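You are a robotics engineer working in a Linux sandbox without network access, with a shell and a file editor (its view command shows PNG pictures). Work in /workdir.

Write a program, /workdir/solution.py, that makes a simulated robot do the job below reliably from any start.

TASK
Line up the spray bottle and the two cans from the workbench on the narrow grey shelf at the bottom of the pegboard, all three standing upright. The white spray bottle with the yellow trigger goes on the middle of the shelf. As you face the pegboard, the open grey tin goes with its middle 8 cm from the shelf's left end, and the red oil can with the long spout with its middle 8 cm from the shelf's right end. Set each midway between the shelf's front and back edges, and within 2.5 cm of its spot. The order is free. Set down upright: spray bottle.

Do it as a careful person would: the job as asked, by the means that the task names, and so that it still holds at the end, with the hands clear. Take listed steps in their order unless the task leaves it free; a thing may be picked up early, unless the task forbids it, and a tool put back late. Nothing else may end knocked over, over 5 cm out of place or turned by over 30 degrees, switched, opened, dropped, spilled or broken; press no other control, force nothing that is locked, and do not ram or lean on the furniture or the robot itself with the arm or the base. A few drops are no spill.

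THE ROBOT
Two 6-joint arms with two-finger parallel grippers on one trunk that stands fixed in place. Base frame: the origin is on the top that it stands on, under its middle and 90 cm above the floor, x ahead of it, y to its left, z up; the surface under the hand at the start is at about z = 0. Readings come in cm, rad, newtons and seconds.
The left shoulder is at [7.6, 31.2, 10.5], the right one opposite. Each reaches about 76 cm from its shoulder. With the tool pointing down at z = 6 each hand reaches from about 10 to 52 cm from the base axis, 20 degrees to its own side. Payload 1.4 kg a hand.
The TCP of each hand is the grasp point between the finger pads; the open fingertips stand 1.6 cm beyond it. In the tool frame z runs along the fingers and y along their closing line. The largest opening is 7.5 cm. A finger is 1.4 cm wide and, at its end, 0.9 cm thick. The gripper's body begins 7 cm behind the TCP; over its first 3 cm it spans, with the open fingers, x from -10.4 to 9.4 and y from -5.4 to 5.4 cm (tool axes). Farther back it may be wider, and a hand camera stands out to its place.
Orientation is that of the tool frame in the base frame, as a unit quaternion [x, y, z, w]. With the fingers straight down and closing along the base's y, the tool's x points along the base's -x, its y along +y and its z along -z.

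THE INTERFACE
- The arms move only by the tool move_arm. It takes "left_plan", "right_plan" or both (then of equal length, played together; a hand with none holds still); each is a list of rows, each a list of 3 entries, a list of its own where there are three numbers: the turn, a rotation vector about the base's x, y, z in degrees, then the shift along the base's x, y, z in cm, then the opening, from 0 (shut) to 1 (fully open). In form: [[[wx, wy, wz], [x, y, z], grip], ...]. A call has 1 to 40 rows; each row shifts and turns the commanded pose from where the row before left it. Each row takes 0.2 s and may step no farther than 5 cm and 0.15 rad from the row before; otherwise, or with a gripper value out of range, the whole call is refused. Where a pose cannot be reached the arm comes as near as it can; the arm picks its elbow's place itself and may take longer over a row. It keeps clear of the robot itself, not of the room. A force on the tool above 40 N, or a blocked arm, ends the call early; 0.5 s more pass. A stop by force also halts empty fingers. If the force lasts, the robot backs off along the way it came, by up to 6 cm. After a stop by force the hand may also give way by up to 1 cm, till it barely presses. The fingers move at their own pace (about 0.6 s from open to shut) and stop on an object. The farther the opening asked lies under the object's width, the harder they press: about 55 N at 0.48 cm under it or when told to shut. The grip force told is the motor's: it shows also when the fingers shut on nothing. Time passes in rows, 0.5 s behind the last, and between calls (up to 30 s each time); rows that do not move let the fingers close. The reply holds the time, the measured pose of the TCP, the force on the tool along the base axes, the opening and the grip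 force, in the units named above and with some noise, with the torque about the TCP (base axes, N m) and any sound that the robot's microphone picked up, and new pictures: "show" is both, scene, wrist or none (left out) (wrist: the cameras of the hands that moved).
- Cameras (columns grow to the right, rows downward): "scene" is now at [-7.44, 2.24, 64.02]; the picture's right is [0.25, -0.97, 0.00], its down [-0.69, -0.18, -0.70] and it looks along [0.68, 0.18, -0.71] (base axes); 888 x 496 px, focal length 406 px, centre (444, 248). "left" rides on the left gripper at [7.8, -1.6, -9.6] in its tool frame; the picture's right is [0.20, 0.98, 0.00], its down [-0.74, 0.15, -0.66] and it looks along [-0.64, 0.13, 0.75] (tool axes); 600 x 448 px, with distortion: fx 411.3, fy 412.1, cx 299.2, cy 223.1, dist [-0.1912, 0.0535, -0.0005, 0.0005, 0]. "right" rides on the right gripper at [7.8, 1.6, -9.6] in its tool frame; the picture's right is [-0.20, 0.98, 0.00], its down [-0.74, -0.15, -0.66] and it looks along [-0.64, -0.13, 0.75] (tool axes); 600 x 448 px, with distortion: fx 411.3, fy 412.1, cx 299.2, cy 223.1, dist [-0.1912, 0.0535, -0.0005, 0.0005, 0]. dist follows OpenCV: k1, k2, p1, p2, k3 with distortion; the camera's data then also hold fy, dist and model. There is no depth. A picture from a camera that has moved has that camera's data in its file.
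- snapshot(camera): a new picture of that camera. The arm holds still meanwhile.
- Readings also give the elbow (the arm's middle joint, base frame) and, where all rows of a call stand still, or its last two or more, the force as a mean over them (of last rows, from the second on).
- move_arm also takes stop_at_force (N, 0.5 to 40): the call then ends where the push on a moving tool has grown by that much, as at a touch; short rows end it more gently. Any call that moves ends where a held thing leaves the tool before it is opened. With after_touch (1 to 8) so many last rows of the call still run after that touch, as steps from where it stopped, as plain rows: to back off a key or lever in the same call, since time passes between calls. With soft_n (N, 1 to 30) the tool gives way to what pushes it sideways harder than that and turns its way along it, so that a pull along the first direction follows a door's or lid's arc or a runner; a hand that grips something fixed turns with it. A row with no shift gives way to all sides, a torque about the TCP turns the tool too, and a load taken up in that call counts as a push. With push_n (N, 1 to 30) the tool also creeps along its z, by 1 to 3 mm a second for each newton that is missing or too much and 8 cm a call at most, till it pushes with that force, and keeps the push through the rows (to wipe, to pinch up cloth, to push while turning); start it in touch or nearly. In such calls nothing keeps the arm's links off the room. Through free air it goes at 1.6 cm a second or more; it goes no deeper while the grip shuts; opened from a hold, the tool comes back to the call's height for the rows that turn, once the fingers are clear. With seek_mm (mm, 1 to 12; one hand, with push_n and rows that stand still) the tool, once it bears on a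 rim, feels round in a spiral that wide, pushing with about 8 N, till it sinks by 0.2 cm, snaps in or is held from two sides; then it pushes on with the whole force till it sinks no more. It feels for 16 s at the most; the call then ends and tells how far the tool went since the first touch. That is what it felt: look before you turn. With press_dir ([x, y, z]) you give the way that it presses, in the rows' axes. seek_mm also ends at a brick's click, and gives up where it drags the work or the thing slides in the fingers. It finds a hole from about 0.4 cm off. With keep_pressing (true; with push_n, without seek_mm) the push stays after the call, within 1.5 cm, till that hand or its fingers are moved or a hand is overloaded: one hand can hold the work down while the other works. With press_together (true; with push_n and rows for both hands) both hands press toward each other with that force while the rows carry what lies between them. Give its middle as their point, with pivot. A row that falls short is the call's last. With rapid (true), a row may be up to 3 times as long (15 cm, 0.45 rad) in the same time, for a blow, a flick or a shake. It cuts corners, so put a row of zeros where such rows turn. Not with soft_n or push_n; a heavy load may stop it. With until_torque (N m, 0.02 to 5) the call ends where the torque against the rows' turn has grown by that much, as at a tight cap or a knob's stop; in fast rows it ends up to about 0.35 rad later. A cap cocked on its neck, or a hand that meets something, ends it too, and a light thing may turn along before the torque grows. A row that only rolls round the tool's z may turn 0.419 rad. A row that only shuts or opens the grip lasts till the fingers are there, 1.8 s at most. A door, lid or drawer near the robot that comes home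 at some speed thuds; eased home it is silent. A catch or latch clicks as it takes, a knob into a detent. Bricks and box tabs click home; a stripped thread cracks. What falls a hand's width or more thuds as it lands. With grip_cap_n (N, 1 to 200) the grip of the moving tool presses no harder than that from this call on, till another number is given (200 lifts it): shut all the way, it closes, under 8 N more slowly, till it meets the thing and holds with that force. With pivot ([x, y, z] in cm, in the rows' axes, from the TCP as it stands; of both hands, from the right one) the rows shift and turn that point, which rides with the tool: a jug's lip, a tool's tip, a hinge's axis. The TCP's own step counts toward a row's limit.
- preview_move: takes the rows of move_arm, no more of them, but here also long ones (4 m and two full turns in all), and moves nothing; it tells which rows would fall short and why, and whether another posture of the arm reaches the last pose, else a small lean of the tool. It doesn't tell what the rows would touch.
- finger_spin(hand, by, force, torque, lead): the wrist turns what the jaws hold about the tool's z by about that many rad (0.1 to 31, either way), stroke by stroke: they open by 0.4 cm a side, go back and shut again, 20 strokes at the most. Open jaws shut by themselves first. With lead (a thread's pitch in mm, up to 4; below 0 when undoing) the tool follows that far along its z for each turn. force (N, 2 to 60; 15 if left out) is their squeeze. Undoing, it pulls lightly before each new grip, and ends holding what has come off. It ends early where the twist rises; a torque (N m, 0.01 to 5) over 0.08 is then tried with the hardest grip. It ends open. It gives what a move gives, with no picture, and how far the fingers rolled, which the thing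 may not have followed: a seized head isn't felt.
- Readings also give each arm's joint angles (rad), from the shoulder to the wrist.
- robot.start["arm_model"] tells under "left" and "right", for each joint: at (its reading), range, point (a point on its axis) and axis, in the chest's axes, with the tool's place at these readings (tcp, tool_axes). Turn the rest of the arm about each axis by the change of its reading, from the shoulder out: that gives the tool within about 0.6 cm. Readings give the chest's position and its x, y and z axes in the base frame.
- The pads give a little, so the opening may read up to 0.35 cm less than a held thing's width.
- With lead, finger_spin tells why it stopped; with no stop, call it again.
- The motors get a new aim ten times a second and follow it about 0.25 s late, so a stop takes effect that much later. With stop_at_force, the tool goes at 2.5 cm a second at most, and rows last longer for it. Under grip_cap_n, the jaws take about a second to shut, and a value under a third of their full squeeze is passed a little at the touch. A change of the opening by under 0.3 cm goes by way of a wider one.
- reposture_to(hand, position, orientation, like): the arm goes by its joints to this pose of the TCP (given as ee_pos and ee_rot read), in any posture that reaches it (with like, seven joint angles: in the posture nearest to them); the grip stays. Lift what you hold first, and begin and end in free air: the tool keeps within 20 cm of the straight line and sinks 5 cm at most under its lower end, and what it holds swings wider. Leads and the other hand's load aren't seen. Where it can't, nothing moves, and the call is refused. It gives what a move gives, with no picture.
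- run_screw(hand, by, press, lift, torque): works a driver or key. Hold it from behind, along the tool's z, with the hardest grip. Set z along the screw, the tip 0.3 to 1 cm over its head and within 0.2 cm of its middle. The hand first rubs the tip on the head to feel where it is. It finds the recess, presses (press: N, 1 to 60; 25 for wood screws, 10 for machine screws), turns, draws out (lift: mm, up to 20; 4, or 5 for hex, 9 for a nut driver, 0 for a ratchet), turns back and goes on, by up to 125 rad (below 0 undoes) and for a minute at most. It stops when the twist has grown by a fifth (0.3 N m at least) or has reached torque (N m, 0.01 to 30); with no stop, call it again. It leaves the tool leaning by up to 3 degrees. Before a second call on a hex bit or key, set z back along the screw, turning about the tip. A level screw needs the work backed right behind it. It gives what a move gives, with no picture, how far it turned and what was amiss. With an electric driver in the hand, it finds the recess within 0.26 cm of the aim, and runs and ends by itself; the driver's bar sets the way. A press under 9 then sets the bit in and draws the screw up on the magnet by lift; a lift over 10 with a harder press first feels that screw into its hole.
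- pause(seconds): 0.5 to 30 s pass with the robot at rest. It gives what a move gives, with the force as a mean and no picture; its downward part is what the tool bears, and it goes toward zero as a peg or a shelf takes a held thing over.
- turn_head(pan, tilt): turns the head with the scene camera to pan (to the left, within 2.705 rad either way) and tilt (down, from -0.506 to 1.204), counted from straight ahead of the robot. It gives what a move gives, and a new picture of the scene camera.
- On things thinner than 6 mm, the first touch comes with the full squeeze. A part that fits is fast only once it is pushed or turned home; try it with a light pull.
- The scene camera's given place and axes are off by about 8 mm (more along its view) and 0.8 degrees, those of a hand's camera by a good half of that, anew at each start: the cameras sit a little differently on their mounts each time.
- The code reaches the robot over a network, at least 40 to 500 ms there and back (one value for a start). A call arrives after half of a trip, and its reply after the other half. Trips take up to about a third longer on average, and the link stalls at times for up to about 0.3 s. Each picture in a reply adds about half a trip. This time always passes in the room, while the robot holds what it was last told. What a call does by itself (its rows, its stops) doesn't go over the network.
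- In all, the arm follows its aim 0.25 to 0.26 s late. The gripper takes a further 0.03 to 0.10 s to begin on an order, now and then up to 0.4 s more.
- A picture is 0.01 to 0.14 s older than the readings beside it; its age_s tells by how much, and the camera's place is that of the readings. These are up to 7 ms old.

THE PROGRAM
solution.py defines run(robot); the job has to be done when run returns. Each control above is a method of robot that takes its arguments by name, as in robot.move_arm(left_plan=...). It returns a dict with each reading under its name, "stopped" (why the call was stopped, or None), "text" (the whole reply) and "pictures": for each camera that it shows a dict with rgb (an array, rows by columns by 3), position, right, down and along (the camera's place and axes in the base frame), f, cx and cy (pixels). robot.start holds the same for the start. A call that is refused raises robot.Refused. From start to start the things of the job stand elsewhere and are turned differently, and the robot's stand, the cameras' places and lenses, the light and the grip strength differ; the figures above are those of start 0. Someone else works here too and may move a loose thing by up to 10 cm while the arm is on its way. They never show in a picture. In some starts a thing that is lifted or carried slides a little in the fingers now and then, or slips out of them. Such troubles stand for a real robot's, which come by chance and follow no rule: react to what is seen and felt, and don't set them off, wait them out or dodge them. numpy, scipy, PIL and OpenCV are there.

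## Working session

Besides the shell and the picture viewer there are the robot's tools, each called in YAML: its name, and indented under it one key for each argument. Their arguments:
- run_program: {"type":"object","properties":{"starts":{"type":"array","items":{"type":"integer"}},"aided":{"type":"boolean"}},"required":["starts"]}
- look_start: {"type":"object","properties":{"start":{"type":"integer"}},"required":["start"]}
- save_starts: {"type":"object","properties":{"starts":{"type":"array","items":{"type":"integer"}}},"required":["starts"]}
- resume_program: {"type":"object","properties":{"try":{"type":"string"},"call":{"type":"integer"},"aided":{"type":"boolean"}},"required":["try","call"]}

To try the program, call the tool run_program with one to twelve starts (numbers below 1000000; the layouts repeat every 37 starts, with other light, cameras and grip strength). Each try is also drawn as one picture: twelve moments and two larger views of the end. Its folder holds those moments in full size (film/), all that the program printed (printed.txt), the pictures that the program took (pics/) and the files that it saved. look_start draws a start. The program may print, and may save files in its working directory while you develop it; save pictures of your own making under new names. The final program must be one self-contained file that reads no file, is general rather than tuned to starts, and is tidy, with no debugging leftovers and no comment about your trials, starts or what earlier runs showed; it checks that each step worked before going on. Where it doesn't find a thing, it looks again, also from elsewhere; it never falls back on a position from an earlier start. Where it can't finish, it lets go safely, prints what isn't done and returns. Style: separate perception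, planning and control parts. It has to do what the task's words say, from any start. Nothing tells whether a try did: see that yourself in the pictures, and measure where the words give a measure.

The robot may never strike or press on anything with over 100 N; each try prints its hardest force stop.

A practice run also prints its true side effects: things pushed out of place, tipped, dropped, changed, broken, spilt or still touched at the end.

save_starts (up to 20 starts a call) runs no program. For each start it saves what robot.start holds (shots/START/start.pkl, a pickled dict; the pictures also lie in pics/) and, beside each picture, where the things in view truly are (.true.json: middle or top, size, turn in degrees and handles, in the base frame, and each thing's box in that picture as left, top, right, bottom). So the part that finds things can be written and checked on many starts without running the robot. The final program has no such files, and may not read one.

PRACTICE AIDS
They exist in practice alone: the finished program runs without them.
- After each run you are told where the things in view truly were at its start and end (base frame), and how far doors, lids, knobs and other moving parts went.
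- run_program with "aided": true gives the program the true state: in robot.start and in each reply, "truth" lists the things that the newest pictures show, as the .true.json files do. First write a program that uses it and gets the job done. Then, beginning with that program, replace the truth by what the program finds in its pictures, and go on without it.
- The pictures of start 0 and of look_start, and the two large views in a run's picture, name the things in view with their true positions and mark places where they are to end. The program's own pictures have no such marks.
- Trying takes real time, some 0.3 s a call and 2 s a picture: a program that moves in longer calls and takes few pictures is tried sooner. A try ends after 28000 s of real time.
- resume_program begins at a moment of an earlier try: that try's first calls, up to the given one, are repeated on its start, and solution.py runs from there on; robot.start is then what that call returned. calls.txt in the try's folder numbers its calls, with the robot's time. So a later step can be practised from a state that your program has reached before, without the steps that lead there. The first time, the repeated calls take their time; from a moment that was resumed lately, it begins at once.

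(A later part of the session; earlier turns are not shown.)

```bash
cd /workdir; ls; wc -l parts/*.py; cat parts/10_base.py; cat parts/20_see.py
```

```text
dev
log.txt
mk.sh
mont.py
parts
pics
runs
shots
solution.py
start0
tab.py
v
  433 parts/10_base.py
  177 parts/20_see.py
  249 parts/22_fit.py
  248 parts/24_world.py
  488 parts/30_plan.py
  106 parts/40_hand.py
  269 parts/50_job.py
 1970 total
"""Line up the tin, the spray bottle and the oil can on the pegboard's shelf.

The file has four parts: models (shapes and kinematics), perception, planning
and control.  Lengths are in cm and angles in rad.  Poses are 4 x 4 matrices in
the base frame.  The pegboard's grid of holes is the common reference of the
head camera and the hand camera.
"""
import copy
import itertools
from collections import namedtuple
from contextlib import suppress

import cv2
import numpy as np
from scipy.ndimage import distance_transform_edt
from scipy.optimize import least_squares
from scipy.sparse import csr_matrix
from scipy.sparse.csgraph import dijkstra
from scipy.spatial import cKDTree
from scipy.spatial.transform import Rotation

deg = np.radians
UP = np.array([0.0, 0.0, 1.0])


# =============================================================================
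# Models
# =============================================================================

def shift(offset):
    offset = np.asarray(offset, float)
    pose = np.tile(np.eye(4), offset.shape[:-1] + (1, 1))
    pose[..., :3, 3] = offset
    return pose


def turn(axis, angle):
    """Rotation about the x (0), y (1) or z (2) axis."""
    angle = np.asarray(angle, float)
    pose = np.tile(np.eye(4), angle.shape + (1, 1))
    a, b = (axis + 1) % 3, (axis + 2) % 3
    pose[..., a, a] = pose[..., b, b] = np.cos(angle)
    pose[..., b, a] = np.sin(angle)
    pose[..., a, b] = -pose[..., b, a]
    return pose


def rigid(rotation, position):
    pose = shift(position)
    pose[:3, :3] = rotation.as_matrix()
    return pose


def inverse(pose):
    back = shift(np.zeros(pose.shape[:-2] + (3,)))
    back[..., :3, :3] = np.swapaxes(pose[..., :3, :3], -1, -2)
    return back @ shift(-pose[..., :3, 3])


def apply(pose, points):
    return points @ np.swapaxes(pose[..., :3, :3], -1, -2) + pose[..., None, :3, 3]


def nudge(pose, step):
    """The pose shifted by step[:3] and turned about its origin by step[3:]."""
    moved = pose.copy()
    moved[:3, :3] = Rotation.from_rotvec(step[3:]).as_matrix() @ pose[:3, :3]
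    moved[:3, 3] += step[:3]
    return moved


def difference(pose, reference):
    """The step that nudges the reference onto the pose."""
    spin = Rotation.from_matrix(pose[:3, :3] @ reference[:3, :3].T)
    return np.r_[pose[:3, 3] - reference[:3, 3], spin.as_rotvec()]


def distance(pose, other):
    return np.linalg.norm(pose[..., :3, 3] - other[..., :3, 3], axis=-1)


def heading(pose):
    return np.arctan2(pose[..., 1, 0], pose[..., 0, 0])


def lean(pose):
    return np.arccos(np.clip(pose[..., 2, 2], -1, 1))


def wrap(angle):
    return (angle + np.pi) % (2 * np.pi) - np.pi


def unit(vectors):
    return vectors / np.maximum(np.linalg.norm(vectors, axis=-1, keepdims=True), 1e-9)


def tool_pose(coords):
    """Pose from x, y, z, heading, bank and pitch below the horizon."""
    coords = np.asarray(coords, float)
    return (shift(coords[..., :3]) @ turn(2, coords[..., 3]) @ turn(0, coords[..., 4])
            @ turn(1, coords[..., 5] + np.pi / 2))


def tool_coords(pose):
    level = (pose @ turn(1, -np.pi / 2))[..., :3, :3]
    return np.concatenate([pose[..., :3, 3], np.stack([
        np.arctan2(-level[..., 0, 1], level[..., 1, 1]),
        np.arcsin(np.clip(level[..., 2, 1], -1, 1)),
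        np.arctan2(-level[..., 2, 0], level[..., 2, 2])], -1)], -1)


# ---- The arm -----------------------------------------------------------------

FULL_OPENING = 7.5
WRIST_STIFFNESS = 1280.0    # N cm per rad

# Spheres (x, y, z, radius) that cover the links, each in its link's frame.
UPPER_ARM = np.array([[0, 0, z, 4.0] for z in (5, 10, 15, 20)]
                     + [[0, y, 26.4, 4.6] for y in (-2, 2)])
FOREARM = np.array([[-6.5, y, 4, 4.0] for y in (-2, 2)]
                   + [[-6, 0, z, 4.0] for z in (8.5, 12.5, 16.5, 20.5, 24.5)])
WRIST = np.array([[0, 0, 3.5, 4.0], [-4.5, 0, 7.2, 3.6], [-7.3, 0, 7.2, 3.6]])
PALM = np.array([[-4.4, 0, z, 3.3] for z in (-10.5, -13.5, -16.6)]
                + [[x, y, -7.9, 1.7] for x in (-7.7, -5.3, -2.9, -0.6)
                   for y in (-3.5, -1.2, 1.2, 3.5)])
HAND_CAMERA = np.array([[8.0, 1.7, -10.6, 1.8]]
                       + [[x, 0.2 * x, 0.2 * x - 12.3, 0.9] for x in (0.8, 2.5, 4.2, 5.9)])
# A finger's spheres (x, z, radius) lie against the plane of its pad.
FINGER = np.array([
    [0.4, 1.15, 0.5], [0.3, 0.3, 0.6], [-0.7, 0.2, 0.6], [0.2, -0.8, 0.7], [-1.0, -0.9, 0.7],
    [-2.2, -0.8, 0.7], [0.0, -2.2, 0.9], [-1.7, -2.3, 0.9], [-3.5, -2.0, 0.9], [-0.2, -3.7, 1.15],
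    [-2.6, -3.8, 1.15], [-5.2, -3.4, 1.15], [-0.3, -5.3, 1.3], [-2.6, -5.3, 1.3],
    [-4.9, -5.3, 1.3], [-7.1, -4.9, 1.3], [-9.1, -5.4, 1.3]])
# Cross-sections of a finger: z, its back and front x, and its thickness.
FINGER_SECTIONS = [(1.55, -0.5, 0.58, 0.27), (0.1, -1.76, 0.75, 0.4), (-1.3, -2.73, 0.83, 0.57),
                   (-5.0, -4.72, 0.96, 1.94), (-6.5, -6.2, 1.17, 1.94)]
FOOT_RADIUS = 5.5
# The robot keeps these points at the hand camera farther from the arm's foot than their size asks for.
GUARDED, GUARD_HEIGHT, GUARD_RADIUS = np.linspace([6.5, -1.4, 0], [11.2, -1.8, -10.3], 5), 6.1, 8.7
HEAD_POST, POST_RADIUS = np.array([[0, 0, 0], [-6.5, 0, 65.0]]), 3.5


def finger_spheres(opening):
    x, z, radius = FINGER.T
    return np.vstack([np.c_[x, side * (opening / 2 + radius), z, radius] for side in (-1, 1)])


class Arm:
    """Kinematics of one arm.  Its joint angles are zero with the arm straight up."""

    JOINTS = [0, 1, 3, 4, 5, 6]
    STRAIGHT = np.array([0, 0, 0, 0, np.pi / 2, 0])

    def __init__(self, start, side):
        self.side = side
        model = start["arm_model"][side]
        at, axes, points, ranges = (np.array(model[key], float)[self.JOINTS]
                                    for key in ("at", "axis", "point", "range"))
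        mirror = np.sign(axes[0, 2])
        self.signs = np.array([mirror, 1, 1, 1, mirror, mirror])
        self.limits = np.sort(self.signs * (ranges.T - self.STRAIGHT), axis=0)
        pose, places = shift(start["chest position"]), []
        for angle, axis, point in zip(self.STRAIGHT - at, unit(axes), points):
            places.append(apply(pose, point)[0])
            pose = pose @ rigid(Rotation.from_rotvec(angle * axis), point) @ shift(-point)
        foot, shoulder, elbow, wrist, cross, roll = places
        self.foot = foot * [1, 1, 0]
        cross = np.r_[roll[:2], cross[2]]
        chain = [self.foot, shoulder, elbow, wrist, cross, apply(pose, np.array(model["tcp"]))[0]]
        self.links = np.diff(chain, axis=0) * [1, 0, 1]
        self.palm = np.vstack([PALM, HAND_CAMERA * [1, mirror, 1, 1]])
        # The true arm differs from the read one by a shift of its foot and by joint offsets.
        self.error = np.zeros(9)

    def read_joints(self, reading):
        angles = np.array(reading[self.side + "_joint angles"])[self.JOINTS]
        return self.signs * (angles - self.STRAIGHT)

    def read_pose(self, reading):
        return rigid(Rotation.from_quat(reading[self.side + "_ee_rot"]),
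                     reading[self.side + "_ee_pos"])

    def frames(self, joints):
        """Frames of upper arm, forearm, wrist and tool."""
        q = np.moveaxis(joints, -1, 0)
        upper = shift(self.foot) @ turn(2, q[0]) @ shift(self.links[0]) @ turn(1, q[1])
        fore = upper @ shift(self.links[1]) @ turn(1, q[2])
        wrist = fore @ shift(self.links[2]) @ turn(1, q[3])
        tool = wrist @ shift(self.links[3]) @ turn(0, q[4]) @ turn(2, q[5]) @ shift(self.links[4])
        return upper, fore, wrist, tool

    def solve(self, pose):
        """Joint angles for tool poses, and whether the arm is long enough."""
        cross = (pose @ shift(-self.links[4]))[..., :3, 3] - self.foot
        swing = np.arctan2(cross[..., 1], cross[..., 0])
        local = turn(2, -swing) @ pose
        dip = np.arctan2(local[..., 0, 2], local[..., 2, 2]) % (2 * np.pi)
        out = (np.hypot(cross[..., 0], cross[..., 1]) - self.links[0, 0]
               - self.links[3, 2] * np.sin(dip))
        high = cross[..., 2] - self.links[0, 2] - self.links[3, 2] * np.cos(dip)
        upper, fore = np.linalg.norm(self.links[1:3], axis=1)
        cosine = (out ** 2 + high ** 2 - upper ** 2 - fore ** 2) / (2 * upper * fore)
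        bend = np.arccos(np.clip(cosine, -1, 1))
        shoulder = (np.arctan2(out, high)
                    - np.arctan2(fore * np.sin(bend), upper + fore * np.cos(bend)))
        elbow = bend - np.arctan2(self.links[2, 0], self.links[2, 2])
        joints = np.stack([swing, shoulder, elbow, dip - shoulder - elbow,
                           -np.arcsin(np.clip(local[..., 1, 2], -1, 1)),
                           np.arctan2(local[..., 1, 0], local[..., 1, 1])], -1)
        return joints, np.abs(cosine) < np.cos(0.25)

    def true_frames(self, joints, error=None):
        error = self.error if error is None else error
        return [shift(error[:3]) @ frame for frame in self.frames(joints + error[3:])]

    def true_pose(self, read_pose, error=None):
        return self.true_frames(self.solve(read_pose)[0], error)[-1]

    def joints_for(self, pose):
        """Joint readings that put the tool truly at the poses, and their slack to the limits."""
        joints, reached = self.solve(shift(-self.error[:3]) @ pose)
        joints = joints - self.error[3:]
        slack = np.minimum(joints - self.limits[0], self.limits[1] - joints).min(-1)
        return joints, np.where(reached, slack, -1.0)

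    def sag(self, joints, weight):
        """How far the soft joints of the wrist give under a weight in the hand."""
        _, _, wrist, tool = self.frames(joints)
        lever, give = tool[..., :3, 3] - wrist[..., :3, 3], np.zeros(joints.shape)
        give[..., 3] = np.cross(lever, wrist[..., :3, 1])[..., 2]
        give[..., 4] = np.cross(lever - self.links[3, 2] * wrist[..., :3, 2], wrist[..., :3, 0])[..., 2]
        return give * weight / WRIST_STIFFNESS

    def hand_spheres(self, opening):
        return np.vstack([self.palm, finger_spheres(opening)])

    def spheres(self, joints, opening):
        """Centres and radii of the spheres that cover the arm; the hand's come last."""
        parts = UPPER_ARM, FOREARM, WRIST, self.hand_spheres(opening)
        centres = [apply(frame, part[:, :3]) for frame, part in zip(self.true_frames(joints), parts)]
        return np.concatenate(centres, -2), np.concatenate([part[:, 3] for part in parts])

    def pieces(self, reading):
        """The spheres that cover the arm at a reading, in groups with a convex outline."""
        centres, radii = self.spheres(self.read_joints(reading), reading[self.side + "_grip_width"])
        ends = np.cumsum([len(UPPER_ARM), len(FOREARM), len(WRIST), 3, len(PALM) - 3,
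                          len(HAND_CAMERA), len(FINGER)])
        foot = self.foot + np.outer([2, self.links[0, 2]], UP), np.full(2, FOOT_RADIUS - 1)
        return list(zip(np.split(centres, ends), np.split(radii, ends))) + [foot]


# ---- The pegboard and what is fixed around it ----------------------------------
# Board frame: on the bench under the middle of the board's face, x into the board.

HOLE_PITCH = 2.54
HOLE_COLUMNS, HOLE_ROWS = 32, 24
FIRST_HOLE = np.array([-15.5 * HOLE_PITCH, 16.28])
SHELF_LENGTH, SHELF_DEPTH, SHELF_TOP, LIP_TOP = 48.0, 9.8, 25.8, 27.2
BENCH_LEFT_END = 13.0

# Boxes as (x from, x to, y from, y to, z from, z to).
SHELF = np.array([[-SHELF_DEPTH, 0, -SHELF_LENGTH / 2, SHELF_LENGTH / 2, 25.0, SHELF_TOP],
                  [-SHELF_DEPTH, 0.2 - SHELF_DEPTH, -SHELF_LENGTH / 2, SHELF_LENGTH / 2, 25.0, LIP_TOP]])
SUPPORTS = np.vstack([SHELF, [[0, 100, -40, 40, 15, 77],                # board
                              [1, 100, -200, 200, 0, 200]]])            # wall
FITTINGS = np.array([[-8.5, 0, 11.1, 11.7, 44.5, 47.1],                 # lower hooks
                     [-8.5, 0, -11.7, -11.1, 44.5, 47.1],
                     [-8.5, 0, 29.5, 34.0, 44.0, 47.1],
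                     [-8.5, 0, -34.0, -29.5, 44.0, 47.1],
                     [-10.5, 0, -34.0, 34.0, 64.0, 68.0],               # upper hooks
                     [-2.6, -1.2, -18.1, -14.9, 48.4, 66.0],            # spanner
                     [-6.0, 0, 26.0, 38.0, 55.0, 68.0],                 # roll of tape
                     [-22.0, 1, -200, -44.0, 50.0, 60.0],               # wall shelf
                     [-19.5, -1.5, -78.5, -55.5, 0, 2.2]])              # bench scale


def on_shelf(pose):
    return pose[..., 2, 3] > SHELF_TOP / 2


def standing(pose):
    return lean(pose) < deg(45)


def surface_under(poses):
    """The places on the shelf or the bench under poses."""
    places = poses[..., :3, 3].copy()
    places[..., 2] = SHELF_TOP * on_shelf(poses)
    return shift(places)


def stood_up(pose):
    """The pose made upright on the shelf or the bench."""
    return surface_under(pose) @ turn(2, heading(pose))


def box_distance(points, boxes, limit):
    """Distance of each point from the nearest box, up to a limit; negative inside."""
    points = np.ascontiguousarray(np.moveaxis(points, -1, 0), np.float32)
    flat = points.reshape(3, -1)
    near = ((boxes[:, 0::2] < flat.max(1) + limit) & (boxes[:, 1::2] > flat.min(1) - limit)).all(1)
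    nearest = np.full(points.shape[1:], limit, np.float32)
    for box in boxes[near].astype(np.float32):
        x, y, z = (np.maximum(box[2 * k] - points[k], points[k] - box[2 * k + 1]) for k in range(3))
        outside = np.sqrt(np.maximum(x, 0) ** 2 + np.maximum(y, 0) ** 2 + np.maximum(z, 0) ** 2)
        nearest = np.minimum(nearest, outside + np.minimum(np.maximum(np.maximum(x, y), z), 0))
    return nearest


# ---- The things ----------------------------------------------------------------
# A thing's frame lies in the middle of its foot.  It is made of convex parts, and
# a part is a stack of closed rings of points.

Part = namedtuple("Part", "colour rings")


def loft(colour, profile, count=32):
    """Part from rows of z, the half axes of an oval, and how much it bulges toward a rectangle."""
    angles = np.linspace(0, 2 * np.pi, count, endpoint=False)
    return Part(colour, np.array([
        np.c_[np.c_[a * np.cos(angles), b * np.sin(angles)] * (1 + bulge * np.sin(2 * angles[:, None]) ** 2),
              np.full(count, z)] for z, a, b, bulge in profile]))


def lathe(colour, profile, count=32):
    """Part from rows of z and radius."""
    return loft(colour, [(z, radius, radius, 0) for z, radius in profile], count)


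def slab(colour, outline, width):
    """Part from an outline in x and z, and a width in y."""
    x, z = np.array(outline, float).T
    return Part(colour, np.array([np.c_[x, np.full(len(x), y), z] for y in (-width / 2, width / 2)]))


def tube(colour, path):
    """Parts along rows of x, z and radius."""
    path = np.array(path, float)
    along = unit(np.gradient(path[:, :2], axis=0))
    angles = np.linspace(0, 2 * np.pi, 8, endpoint=False)
    rings = np.array([np.c_[x + r * dz * np.cos(angles), r * np.sin(angles), z - r * dx * np.cos(angles)]
                      for (x, z, r), (dx, dz) in zip(path, along)])
    return [Part(colour, rings[k:k + 2]) for k in range(len(path) - 1)]


def finger_parts(opening):
    fingers = np.array([[[(x, side * (opening / 2 + y), z)
                          for x, y in ((back, 0), (front, 0), (front, thickness), (back, thickness))]
                         for z, back, front, thickness in FINGER_SECTIONS] for side in (-1, 1)])
    return [Part("dark", rings[k:k + 2]) for rings in fingers for k in range(len(rings) - 1)]


def box_corners(box):
    return np.array(list(itertools.product(box[0:2], box[2:4], box[4:6])), float)


def thin_out(points, spacing):
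    return points[np.unique(np.round(points / spacing), axis=0, return_index=True)[1]]


def skin(rings, open_top):
    """Points that cover a part's surface closely."""
    def subdivide(rows):
        counts = np.ceil(np.linalg.norm(np.diff(rows, axis=0), axis=-1).max(-1) / 0.2).astype(int)
        return np.concatenate([np.linspace(a, b, n + 1) for a, b, n in zip(rows, rows[1:], counts)])

    middles = np.broadcast_to(rings.mean(1, keepdims=True), rings.shape)
    sheet = subdivide(np.concatenate([middles[:1], rings] + ([] if open_top else [middles[-1:]])))
    sheet = np.swapaxes(sheet, 0, 1)
    return subdivide(np.concatenate([sheet, sheet[:1]])).reshape(-1, 3)


class Thing:
    """A thing of the job: its spot along the shelf, weight, centre of mass, shape and ways to lie."""

    CELL, REACH = 0.4, 9.0

    def __init__(self, name, spot, weight, balance, rolls, parts, open_top=False):
        self.name, self.spot, self.weight, self.parts = name, spot, weight, parts
        self.points = thin_out(np.vstack([skin(part.rings, open_top) for part in parts
                                          if len(part.rings) > 1]), 0.25)
        self.outline = thin_out(self.points, 1.8)
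        self.height = self.points[:, 2].max()
        self.middle = self.height / 2 * UP
        self.corner = self.points.min(0) - self.REACH
        free = np.ones(self.cells(self.points.max(0) + self.REACH) + 1, bool)
        free[tuple(self.cells(self.points).T)] = False
        self.field = distance_transform_edt(free, self.CELL).astype(np.float32)
        self.lying = np.array([self.on_side(deg(roll), balance) for roll in rolls])

    def lowered(self, poses):
        """The poses, moved up or down till the thing just touches z = 0."""
        return shift(-apply(poses, self.points)[..., 2].min(-1)[..., None] * UP) @ poses

    def on_side(self, roll, balance):
        """How the thing comes to lie with its middle over the origin, at a roll about its axis."""
        poses = self.lowered(turn(1, deg(np.arange(80, 125))) @ turn(2, roll))
        pose = poses[np.argmin(apply(poses, [balance * UP])[:, 0, 2])]
        return shift(-apply(pose, self.middle)[0] * [1, 1, 0]) @ pose

    def cells(self, points):
        return np.rint((points - self.corner) / self.CELL).astype(int)

    def gap(self, points):
        """Distance of points, given in the thing's frame, from its surface."""
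        cells = np.moveaxis(self.cells(points), -1, 0)
        return self.field.flat[np.ravel_multi_index(cells, self.field.shape, mode="clip")]


END_SPOT = SHELF_LENGTH / 2 - 8.0
TIN = Thing("grey tin", END_SPOT, 1.0, 2.5, [0], [
    lathe("grey", [(0, 4.28), (6.05, 4.25)], 48),
    lathe("hollow", [(6.05, 4.25)], 48)], open_top=True)
BOTTLE = Thing("spray bottle", 0.0, 5.3, 8.3, [0, 90, 180, 270], [
    loft("white", [(0, 3.8, 2.25, 0.08), (0.5, 4.0, 2.62, 0.08), (7.6, 4.0, 2.62, 0.08),
                   (8.8, 3.8, 2.35, 0.08), (11.0, 2.4, 1.9, 0.04), (13.4, 1.47, 1.47, 0)]),
    lathe("white", [(13.4, 1.35), (15.95, 1.35)]),
    lathe("yellow", [(15.95, 1.6), (18.0, 1.6)]),
    lathe("yellow", [(18.0, 1.05), (19.2, 1.05)]),
    slab("white", [(-4.35, 20.35), (-0.9, 19.2), (3.65, 19.2), (3.0, 21.4), (2.3, 21.85),
                   (-4.35, 22.3)], 2.3),
    slab("white", [(1.45, 19.2), (3.25, 18.1), (4.0, 18.3), (3.65, 19.2)], 2.3),
    slab("yellow", [(-5.65, 20.55), (-4.4, 20.55), (-4.4, 22.0), (-5.65, 22.0)], 1.47),
    slab("yellow", [(-4.05, 19.9), (-4.55, 17.6), (-3.95, 17.6), (-3.45, 19.8)], 1.25),
    slab("yellow", [(-4.55, 17.6), (-4.3, 15.5), (-3.85, 15.5), (-3.95, 17.6)], 1.25)])
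OIL_CAN = Thing("oil can", -END_SPOT, 0.9, 2.8, range(0, 360, 60), [
    lathe("red", [(0, 3.83), (0.3, 3.88), (1.2, 3.8), (2.2, 3.62), (3.2, 3.3), (4.0, 3.0), (4.7, 2.5),
                  (5.3, 1.98), (6.05, 0.92)]),
    lathe("steel", [(6.05, 1.18), (6.8, 1.18)], 16),
    *tube("steel", [(0, 6.8, 0.27), (0, 11.0, 0.27), (0.15, 13.5, 0.23), (0.85, 15.7, 0.2),
                    (2.1, 17.5, 0.18), (3.9, 18.7, 0.13)])])
THINGS = (TIN, BOTTLE, OIL_CAN)


# =============================================================================
# Perception
# =============================================================================

DIRECTIONS = unit(np.array([d for d in itertools.product((-1, 0, 1), repeat=3) if any(d)], float))


def camera_pose(picture):
    axes = np.array([picture["right"], picture["down"], picture["along"]], float).T
    return rigid(Rotation.from_matrix(axes), picture["position"])


def sample(image, pixels):
    """Interpolated values of an image at an array of pixels."""
    flat = pixels.reshape(-1, 2).astype(np.float32)
    padded = np.resize(flat, (len(flat) // 1024 + 1, 1024, 2))
    values = cv2.remap(image, padded, None, cv2.INTER_LINEAR, borderMode=cv2.BORDER_REPLICATE)
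    return values.reshape((-1,) + image.shape[2:])[:len(flat)].reshape(pixels.shape[:-1] + image.shape[2:])


class View:
    """A picture with the pose of its camera and a mask of what the robot leaves free."""

    def __init__(self, picture, pose):
        self.pose = pose
        self.rgb = np.asarray(picture["rgb"], np.float32)
        self.focal = np.array([picture["f"], picture.get("fy", picture["f"])], float)
        self.centre = np.array([picture["cx"], picture["cy"]], float)
        self.distortion = np.array(picture.get("dist", [0] * 5), float)
        self.free = np.zeros(self.rgb.shape[:2], np.float32)
        self.free[2:-2, 2:-2] = 1
        self.shade = np.log(cv2.GaussianBlur(self.rgb.mean(2), (0, 0), 0.7) + 8)

    def project(self, points, pose=None):
        local = apply(inverse(self.pose if pose is None else pose), points)
        depth = np.maximum(local[..., 2], 0.2 * np.hypot(local[..., 0], local[..., 1]) + 1e-6)
        x, y = local[..., 0] / depth, local[..., 1] / depth
        if self.distortion.any():
            k1, k2, p1, p2, k3 = self.distortion
            r2 = x * x + y * y
            gain = 1 + r2 * (k1 + r2 * (k2 + r2 * k3)) + 2 * p1 * y + 2 * p2 * x
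            x, y = x * gain + p2 * r2, y * gain + p1 * r2
        return np.stack([x, y], -1) * self.focal + self.centre

    def rays(self, pixels):
        """Directions through the pixels, in the camera's frame."""
        flat = cv2.undistortPointsIter(((pixels - self.centre) / self.focal).reshape(-1, 1, 2), np.eye(3),
                                       self.distortion, None, None, (cv2.TERM_CRITERIA_COUNT, 20, 0))
        return np.c_[flat[:, 0], np.ones(len(flat))]

    def hide(self, centres, radii, free=None):
        """Take the hull of some spheres out of the free mask, or out of a copy of it."""
        points = (centres[:, None] + np.reshape(radii, (-1, 1, 1)) * DIRECTIONS).reshape(-1, 3)
        local = apply(inverse(self.pose), points)
        pixels = self.project(points[local[:, 2] > 0.45 * np.hypot(local[:, 0], local[:, 1])])
        if len(pixels):
            hull = cv2.convexHull(np.rint(pixels).astype(np.int32))
            cv2.fillConvexPoly(self.free if free is None else free, hull, 0)

    def shows(self, pixels):
        return sample(self.free, pixels) > 0.99


# ---- The pegboard's holes ------------------------------------------------------

def on_board(flat):
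    return np.insert(np.asarray(flat, float), 0, 0, axis=-1)


def hit_board(rays, camera):
    """Where rays of a camera, posed in the board frame, meet the board's face."""
    rays = rays @ camera[:3, :3].T
    return camera[1:3, 3] - rays[:, 1:] * camera[0, 3] / rays[:, :1]


def find_holes(view, camera, half_width):
    """Pixels and places of the dark dots on the picture, flattened onto the board's face."""
    cell = 1 / 6
    places = np.stack(np.meshgrid(np.arange(-half_width, half_width, cell), np.arange(10, 82, cell)), -1)
    pixels = view.project(on_board(places), camera)
    shade = sample(view.shade, pixels)
    smooth = cv2.GaussianBlur(shade, (0, 0), 1.5)
    darkest = (smooth == cv2.erode(smooth, np.ones((7, 7)))) & view.shows(pixels)
    rows, columns = np.nonzero(darkest[7:-7, 7:-7])
    rows, columns = rows[:, None] + 7, columns[:, None] + 7
    angles = np.linspace(0, 2 * np.pi, 12, endpoint=False)
    around = (rows + np.rint(6.5 * np.sin(angles)).astype(int),
              columns + np.rint(6.5 * np.cos(angles)).astype(int))
    ring = smooth[around]
    dot = ((ring.min(1) - smooth[rows, columns][:, 0] > 0.04) & (np.ptp(ring, axis=1) < 0.2)
           & view.shows(pixels[around]).all(1))
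    down, across = np.mgrid[-4:5, -4:5].reshape(2, -1)
    patch = rows[dot] + down, columns[dot] + across
    weights = np.clip(np.median(ring[dot], axis=1, keepdims=True) - shade[patch] - 0.02, 1e-6, None)
    return (weights[..., None] * places[patch]).sum(1) / weights.sum(1, keepdims=True)


def number_holes(places):
    """The largest patch of dots that lie a pitch apart: their indices, and columns and rows."""
    tree, links = cKDTree(places), [[] for _ in places]
    for step in np.eye(2, dtype=int):
        misses, others = tree.query(places + HOLE_PITCH * step)
        for k in np.flatnonzero(misses < 0.7):
            links[k].append((others[k], step))
            links[others[k]].append((k, -step))
    left, best = set(range(len(places))), {}
    while len(left) > len(best):
        queue = [left.pop()]
        patch = {queue[0]: np.zeros(2, int)}
        for k in queue:
            for other, step in links[k]:
                if other not in patch:
                    patch[other] = patch[k] + step
                    queue.append(other)
        left -= set(patch)
        best = max(best, patch, key=len)
    return list(best), np.array(list(best.values()))


def hole_place(columns, rows):
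    return FIRST_HOLE + HOLE_PITCH * np.stack([columns, rows], -1)


def probe_holes(view, camera, columns, rows):
    """How clearly a dark dot shows at places of the grid, from 0 to 1, and whether they are in sight."""
    probes = np.array([[0, 0], [0.9, 0], [-0.9, 0], [0, 0.9], [0, -0.9]])
    pixels = view.project(on_board(hole_place(columns, rows)[..., None, :] + probes), camera)
    shade = sample(view.shade, pixels)
    depth = np.sort(shade[..., 1:] - shade[..., :1], axis=-1)[..., 1]
    return np.clip(depth / 0.12, 0, 1), view.shows(pixels).all(-1)


def edge_evidence(view, camera, offsets):
    """Log odds that the board's outline fits the picture if the camera is shifted by whole holes."""
    across, up = reach = np.abs(offsets).max(0)
    dots, seen = probe_holes(view, camera, *np.mgrid[-across:HOLE_COLUMNS + across, -up:HOLE_ROWS + up])
    votes = seen * (3 * dots - 1.2)
    return np.array([votes[column:column + HOLE_COLUMNS, row:row + HOLE_ROWS].sum()
                     for column, row in reach - offsets])


def register(view, camera, doubt):
    """Correct a camera's pose in the board frame by the holes that it sees.

    Doubt is how far off it may be along the board, in y and z.  Gives the pose
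    and its information matrix, or None if too few holes show.
    """
    places = find_holes(view, camera, 45 + 2 * doubt[0])
    if len(places) < 10:
        return None
    used, numbers = number_holes(places)
    if len(used) < 8 or np.ptp(numbers, axis=0).min() < 1:
        return None
    rays = view.rays(view.project(on_board(places), camera))
    numbers = numbers + np.rint(np.median((places[used] - FIRST_HOLE) / HOLE_PITCH - numbers, axis=0))
    step, leeway = np.zeros(6), np.array([10, 10, 10, 0.1, 0.1, 0.1])

    def misfit(step):
        misses = hit_board(rays[used], nudge(camera, step)) - FIRST_HOLE - HOLE_PITCH * numbers
        return np.r_[misses.ravel() / 0.07, step / leeway]

    for _ in range(3):
        fit = least_squares(misfit, step, loss="soft_l1", x_scale=leeway)
        step = fit.x
        counted = (hit_board(rays, nudge(camera, step)) - FIRST_HOLE) / HOLE_PITCH
        used = np.flatnonzero(HOLE_PITCH * np.linalg.norm(counted - np.rint(counted), axis=1) < 0.3)
        numbers = np.rint(counted[used])
    if len(used) < max(8, 0.5 * len(places)):
        return None
    reach = np.ceil(3 * np.asarray(doubt) / HOLE_PITCH + np.abs(step[1:3]) / HOLE_PITCH).astype(int)
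    offsets = np.mgrid[-reach[0]:reach[0] + 1, -reach[1]:reach[1] + 1].reshape(2, -1).T
    surprise = 0.5 * (((step[1:3] + HOLE_PITCH * offsets) / doubt) ** 2).sum(1)
    best = offsets[np.argmax(edge_evidence(view, nudge(camera, step), offsets) - surprise)]
    step[1:3] += HOLE_PITCH * best
    return nudge(camera, step), fit.jac.T @ fit.jac, len(used)
```

```bash
cd /workdir; cat parts/24_world.py
```

```text
# ---- What is known of the scene ------------------------------------------------

# How far off the arm's foot and joints may be at first, and how much that changes on a long move.
ARM_DOUBT = np.r_[1.0, 1.0, 0.4, deg([1.5, 1.0, 1.0, 1.5, 2.0, 3.0])]
ARM_DRIFT = np.r_[0.1, 0.1, 0.1, deg([0.3, 0.4, 0.4, 0.7, 0.9, 1.3])]
MOUNT_DOUBT = np.r_[0.3, 0.3, 0.55, deg([0.45, 0.45, 0.5])]
HOLE_NOISE = np.r_[0.05, 0.05, 0.05, deg([0.1, 0.1, 0.1])]
FINGER_RAIL = [-9.0, 1.0, -5.8, 5.8, -8.0, -6.4]
SURE_FIT, GOOD_FIT, POOR_FIT = 0.72, 0.62, 0.45
PARTLY_SEEN, WELL_SEEN = 0.35, 0.55
# A short and a long slide in the fingers: down, across the pads and along them, and the turns about these.
UPRIGHT_SLIDES = [0.7, 0.25, 0.2, 0.02, 0.05, 0.02], [1.8, 0.3, 0.5, 0.04, 0.2, 0.04]
WALL_SLIDES = [0.5, 0.25, 0.5, 0.02, 0.05, 0.02], [1.5, 0.3, 1.5, 0.04, 0.2, 0.04]
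BOARD_SEARCH = shift([55.0, 30.0, 0.0])     # the middle of where the board is looked for


def error_slopes(pose_of, error):
    """How a pose changes with each of the arm's errors."""
    return np.array([difference(pose_of(error + 1e-4 * step), pose_of(error))
                     for step in np.eye(len(error))]).T / 1e-4


class World:
    """The poses of the board and the things, and the errors of the arm and its camera."""

    def __init__(self, start):
        self.arm, self.idle_arm = Arm(start, "left"), Arm(start, "right")
        self.idle_spheres = np.vstack([np.c_[piece] for piece in self.idle_arm.pieces(start)])
        self.board, self.poses = None, {}
        self.vain_grasps = []       # tool poses at which the hand did not get hold of a thing
        self.head_error = np.eye(4)
        self.mount = None
        self.arm_covariance, self.last_joints = np.diag(ARM_DOUBT ** 2), None
        self.whites = {}

    def tool(self, reading):
        return self.arm.true_pose(self.arm.read_pose(reading))

    def tool_doubt(self, reading):
        """How far off the tool's pose may be, as a shift and a turn in the base frame."""
        joints = self.arm.read_joints(reading)
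        slopes = error_slopes(lambda error: self.arm.true_frames(joints, error)[-1], self.arm.error)
        return np.sqrt(np.diag(slopes @ self.arm_covariance @ slopes.T))

    def recount_holes(self):
        """Let the next picture of the hand camera decide anew which hole is which."""
        self.arm_covariance[:3, :3] += np.diag(ARM_DOUBT[:3] ** 2)

    def gauge(self, name, view, leeway=0.0):
        white = board_white(view, inverse(self.board) @ view.pose)
        if white is None:
            white = self.whites.get(name, np.full(3, 1.2 * np.median(view.rgb)))
        self.whites[name] = white
        return Gauge(view, white, leeway)

    def head_gauge(self, reading):
        """The head camera's picture, lined up with the board; None while the board is not found."""
        picture = reading["pictures"]["scene"]
        told = camera_pose(picture)
        view = View(picture, told @ self.head_error)
        for centres, radii in self.arm.pieces(reading) + self.idle_arm.pieces(reading):
            view.hide(centres, radii + 0.5)
        if self.board is None:
            found = register(view, inverse(BOARD_SEARCH) @ view.pose, (10, 1.5))
            if found is None:
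                return None
            board = told @ inverse(found[0])
            ground = apply(board, found[0][:3, 3] * [1, 1, 0] + [35, 10, 0])[0]
            self.board = turn(2, heading(board))
            self.board[:2, 3] = (ground - apply(self.board, found[0][:3, 3] + [35, 10, 0])[0])[:2]
        else:
            found = register(view, inverse(self.board) @ view.pose, (0.6, 0.6))
        if found is not None and found[2] >= 60:
            view.pose = self.board @ found[0]
            self.head_error = inverse(told) @ view.pose
        return self.gauge("scene", view)

    def calibrate_mount(self, reading):
        """Find how the hand camera sits on the gripper from the outline of the fingers."""
        picture = reading["pictures"][self.arm.side]
        told = inverse(self.arm.read_pose(reading)) @ camera_pose(picture)
        view = View(picture, told)
        view.hide(box_corners(FINGER_RAIL), 0.6)
        gauge = Gauge(view, np.percentile(view.rgb, 70, axis=(0, 1)))
        fit = fit_shape(finger_parts(reading[self.arm.side + "_grip_width"]), np.eye(4), [gauge],
                        MOUNT_DOUBT, told)
        self.mount = inverse(fit.pose) @ told if fit.quality > GOOD_FIT else told

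    def hand_gauge(self, reading):
        """The hand camera's picture; the holes in it correct the arm's error."""
        view = View(reading["pictures"][self.arm.side], self.mount)
        view.hide(box_corners(FINGER_RAIL), 0.15)
        for part in finger_parts(reading[self.arm.side + "_grip_width"]):
            view.hide(part.rings.reshape(-1, 3), 0.12)
        joints = self.arm.solve(self.arm.read_pose(reading))[0]
        if self.last_joints is not None:
            moved = np.linalg.norm(joints - self.last_joints)
            self.arm_covariance += np.diag(ARM_DRIFT ** 2) * min(1.0, 0.15 + moved)
        self.last_joints = joints

        def camera(error):
            return inverse(self.board) @ self.arm.true_frames(joints, error)[-1] @ self.mount

        expected = camera(self.arm.error)
        slopes = error_slopes(camera, self.arm.error)
        spread = slopes @ self.arm_covariance @ slopes.T
        found = register(view, expected, np.sqrt(np.diag(spread)[1:3]) + 0.2)
        if found is not None and found[2] >= 30:
            noise = np.linalg.inv(found[1]) + np.diag(HOLE_NOISE ** 2)
            gain = self.arm_covariance @ slopes.T @ np.linalg.inv(spread + noise)
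            before = self.arm.error
            for _ in range(3):
                miss = difference(found[0], camera(self.arm.error))
                self.arm.error = before + gain @ (miss + slopes @ (self.arm.error - before))
            self.arm_covariance -= gain @ slopes @ self.arm_covariance
        view.pose = self.board @ camera(self.arm.error)
        return self.gauge(self.arm.side, view, leeway=0.5)

    def screens(self, thing, pose, eye):
        """Hulls of the other things and of the shelf's parts that may stand before a thing."""
        middle = apply(pose, thing.middle)[0]
        away = np.linalg.norm((middle - eye)[:2])
        hulls = [apply(place, part.rings.reshape(-1, 3))
                 for other, place in self.poses.items() for part in other.parts
                 if other is not thing and np.linalg.norm((place[:3, 3] - eye)[:2]) < away]
        depth, _, height = apply(inverse(self.board), middle)[0]
        plate, lip = (apply(self.board, box_corners(box)) for box in SHELF)
        if (height > SHELF_TOP) != (eye[2] > SHELF_TOP):
            hulls += [plate, lip]
        elif depth > -SHELF_DEPTH:
            hulls.append(lip)
        return hulls

    def gauges_for(self, thing, pose, gauges):
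        return [gauge.without(self.screens(thing, pose, gauge.view.pose[:3, 3])) for gauge in gauges]

    def settled(self, thing, pose):
        """The pose in which a thing rests, standing or lying, if it is near a given one."""
        if standing(pose):
            return stood_up(pose)
        points = apply(pose, thing.points)
        beyond = apply(inverse(self.board), points)[:, 1] > BENCH_LEFT_END
        return shift(-points[beyond == beyond.min(), 2].min() * UP) @ pose

    def fit_resting(self, thing, guess, gauges, doubt):
        """Fit a thing that rests near a guess.  On the shelf it may lean on the lip."""
        guess = anchor = self.settled(thing, guess)
        spread = [doubt, doubt, 0, 0, 0, 0.3 * doubt * (thing is not TIN)]
        if not standing(guess):
            anchor = shift(apply(guess, thing.middle)[0]) @ turn(2, heading(guess @ turn(1, -np.pi / 2)))
            spread = [doubt, doubt, 0.3, 0.25 * doubt * (thing is not TIN), 0.06, 0.12 * doubt]
        elif on_shelf(guess):
            depth = (inverse(self.board) @ guess)[0, 3]
            guess = anchor = shift((-SHELF_DEPTH / 2 - depth) * self.board[:3, 0]) @ guess
            spread[2:5] = 0.15, 0.05, 0.05
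        return fit_shape(thing.parts, guess, self.gauges_for(thing, guess, gauges), spread, anchor)

    def bench_places(self, spacing):
        x, y = np.mgrid[-56:-1:spacing, -50:BENCH_LEFT_END + 3:spacing].reshape(2, -1)
        places = apply(self.board, np.c_[x, y, 0 * x])
        return places[(np.linalg.norm(places - self.arm.foot, axis=1) > 2 * FOOT_RADIUS) & (places[:, 0] > 3)]

    def search_standing(self, thing, gauges, near=None):
        """The best fit of a thing that stands on the bench or on the shelf, anywhere or near a pose."""
        along = np.arange(2 - SHELF_LENGTH / 2, SHELF_LENGTH / 2 - 1)
        shelf = apply(self.board, np.c_[0 * along - SHELF_DEPTH / 2, along, 0 * along + SHELF_TOP])
        stances = turn(2, deg(np.arange(0, 360, 45 if thing is BOTTLE else 360)))
        fits = [NO_FIT]
        for places, count in ((self.bench_places(1.0), 3), (shelf, 1)):
            if near is not None:
                places = places[np.linalg.norm(places - near[:3, 3], axis=1) < 12]
            fits += [self.fit_resting(thing, guess, gauges, 0.7) for gauge in gauges if len(places)
                     for guess in likely_places(thing.parts, stances, places, gauge, count)]
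        best = max(fits, key=worth)
        if thing is TIN or best.quality < POOR_FIT:
            return best
        turned = best_turn(thing.parts[2:], best.pose, self.gauges_for(thing, best.pose, gauges))
        return self.fit_resting(thing, turned, gauges, 0.3)

    def search_lying(self, thing, gauges):
        """The best fit of a thing that has fallen over on the bench."""
        stances = (turn(2, deg(np.arange(0, 360, 10)))[:, None] @ thing.lying).reshape(-1, 4, 4)
        fits = [self.fit_resting(thing, guess, gauges, 0.9) for gauge in gauges
                for guess in likely_places(thing.parts, stances, self.bench_places(1.5), gauge, 6, blur=5)]
        return self.fit_resting(thing, max(fits, key=worth).pose, gauges, 0.5)

    def fits(self, thing, gauges, thorough):
        """Fits of a thing by ever wider searches: near where it was, anywhere, and fallen over."""
        if thing in self.poses:
            yield self.search_standing(thing, gauges, self.poses[thing])
        if thorough:
            yield self.search_standing(thing, gauges)
            yield self.search_lying(thing, gauges)

    def search(self, thing, gauges, thorough):
        best = NO_FIT
        for fit in self.fits(thing, gauges, thorough):
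            best = max(best, fit, key=worth)
            if best.quality > SURE_FIT and best.seen > WELL_SEEN:
                break
        return best

    def update(self, gauges, things, thorough=False):
        """Confirm, correct or look for each of the things.  Gives those that were not seen."""
        unseen = []
        for thing in things:
            fit = self.fit_resting(thing, self.poses[thing], gauges, 0.4) if thing in self.poses else NO_FIT
            if fit.seen < PARTLY_SEEN or fit.quality < GOOD_FIT:
                gone = fit.seen > PARTLY_SEEN and fit.quality < POOR_FIT
                fit = self.search(thing, gauges, thorough)
                if fit.seen < WELL_SEEN or fit.quality < GOOD_FIT:
                    unseen.append(thing)
                    if gone:
                        del self.poses[thing]
                    continue
            self.poses[thing] = fit.pose
        return unseen

    def let_fall(self, thing):
        """Until it is seen again, a thing that left the fingers is taken to rest right below."""
        pose = self.poses[thing]
        over_shelf = (inverse(self.board) @ pose)[0, 3] > -SHELF_DEPTH
        self.poses[thing] = self.settled(thing, pose if over_shelf else shift(-pose[2, 3] * UP) @ pose)

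    def sight(self, thing, guess, gauge, reading):
        """Fit a resting thing as the hand camera sees it, which takes up the tool's error too."""
        doubt = [0.4, 0.4, 0.1, 0.003, 0.003, 0.02] if standing(guess) else [0.6, 0.6, 0.3, 0.04, 0.04, 0.04]
        spread = np.hypot(self.tool_doubt(reading), doubt)
        anchor = shift(self.tool(reading)[:3, 3])
        return fit_shape(thing.parts, guess, self.gauges_for(thing, guess, [gauge]), spread, anchor)

    def sight_held(self, thing, grip, gauges, reading):
        """Fit a thing in the fingers; the grip counts as unchanged unless the hand's picture shows more."""
        tool = self.tool(reading)
        guess = tool @ inverse(grip)
        gauges = self.gauges_for(thing, guess, gauges)
        level = tool @ turn(1, -tool_coords(tool)[5])
        near, far = (fit_shape(thing.parts, guess, gauges, spread, level)
                     for spread in (WALL_SLIDES if thing is TIN else UPRIGHT_SLIDES))
        better = far.quality > 1.15 * near.quality and far.quality * far.seen > near.quality * near.seen
        fit = far if better and far.quality > GOOD_FIT and far.seen > 0.2 else near
        view, shape = gauges[0].view, outline(thing.parts, guess, gauges[0].view)
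        before, after = view.project(apply(np.stack([guess, fit.pose]), shape.points))
        moved = np.abs(((after - before) * shape.normals).sum(-1))[gauges[0].shows(before)]
        kept = judge(thing.parts, guess, gauges)
        return fit if moved.sum() >= 2.0 * len(moved) and fit.quality > kept.quality + 0.03 else kept
```

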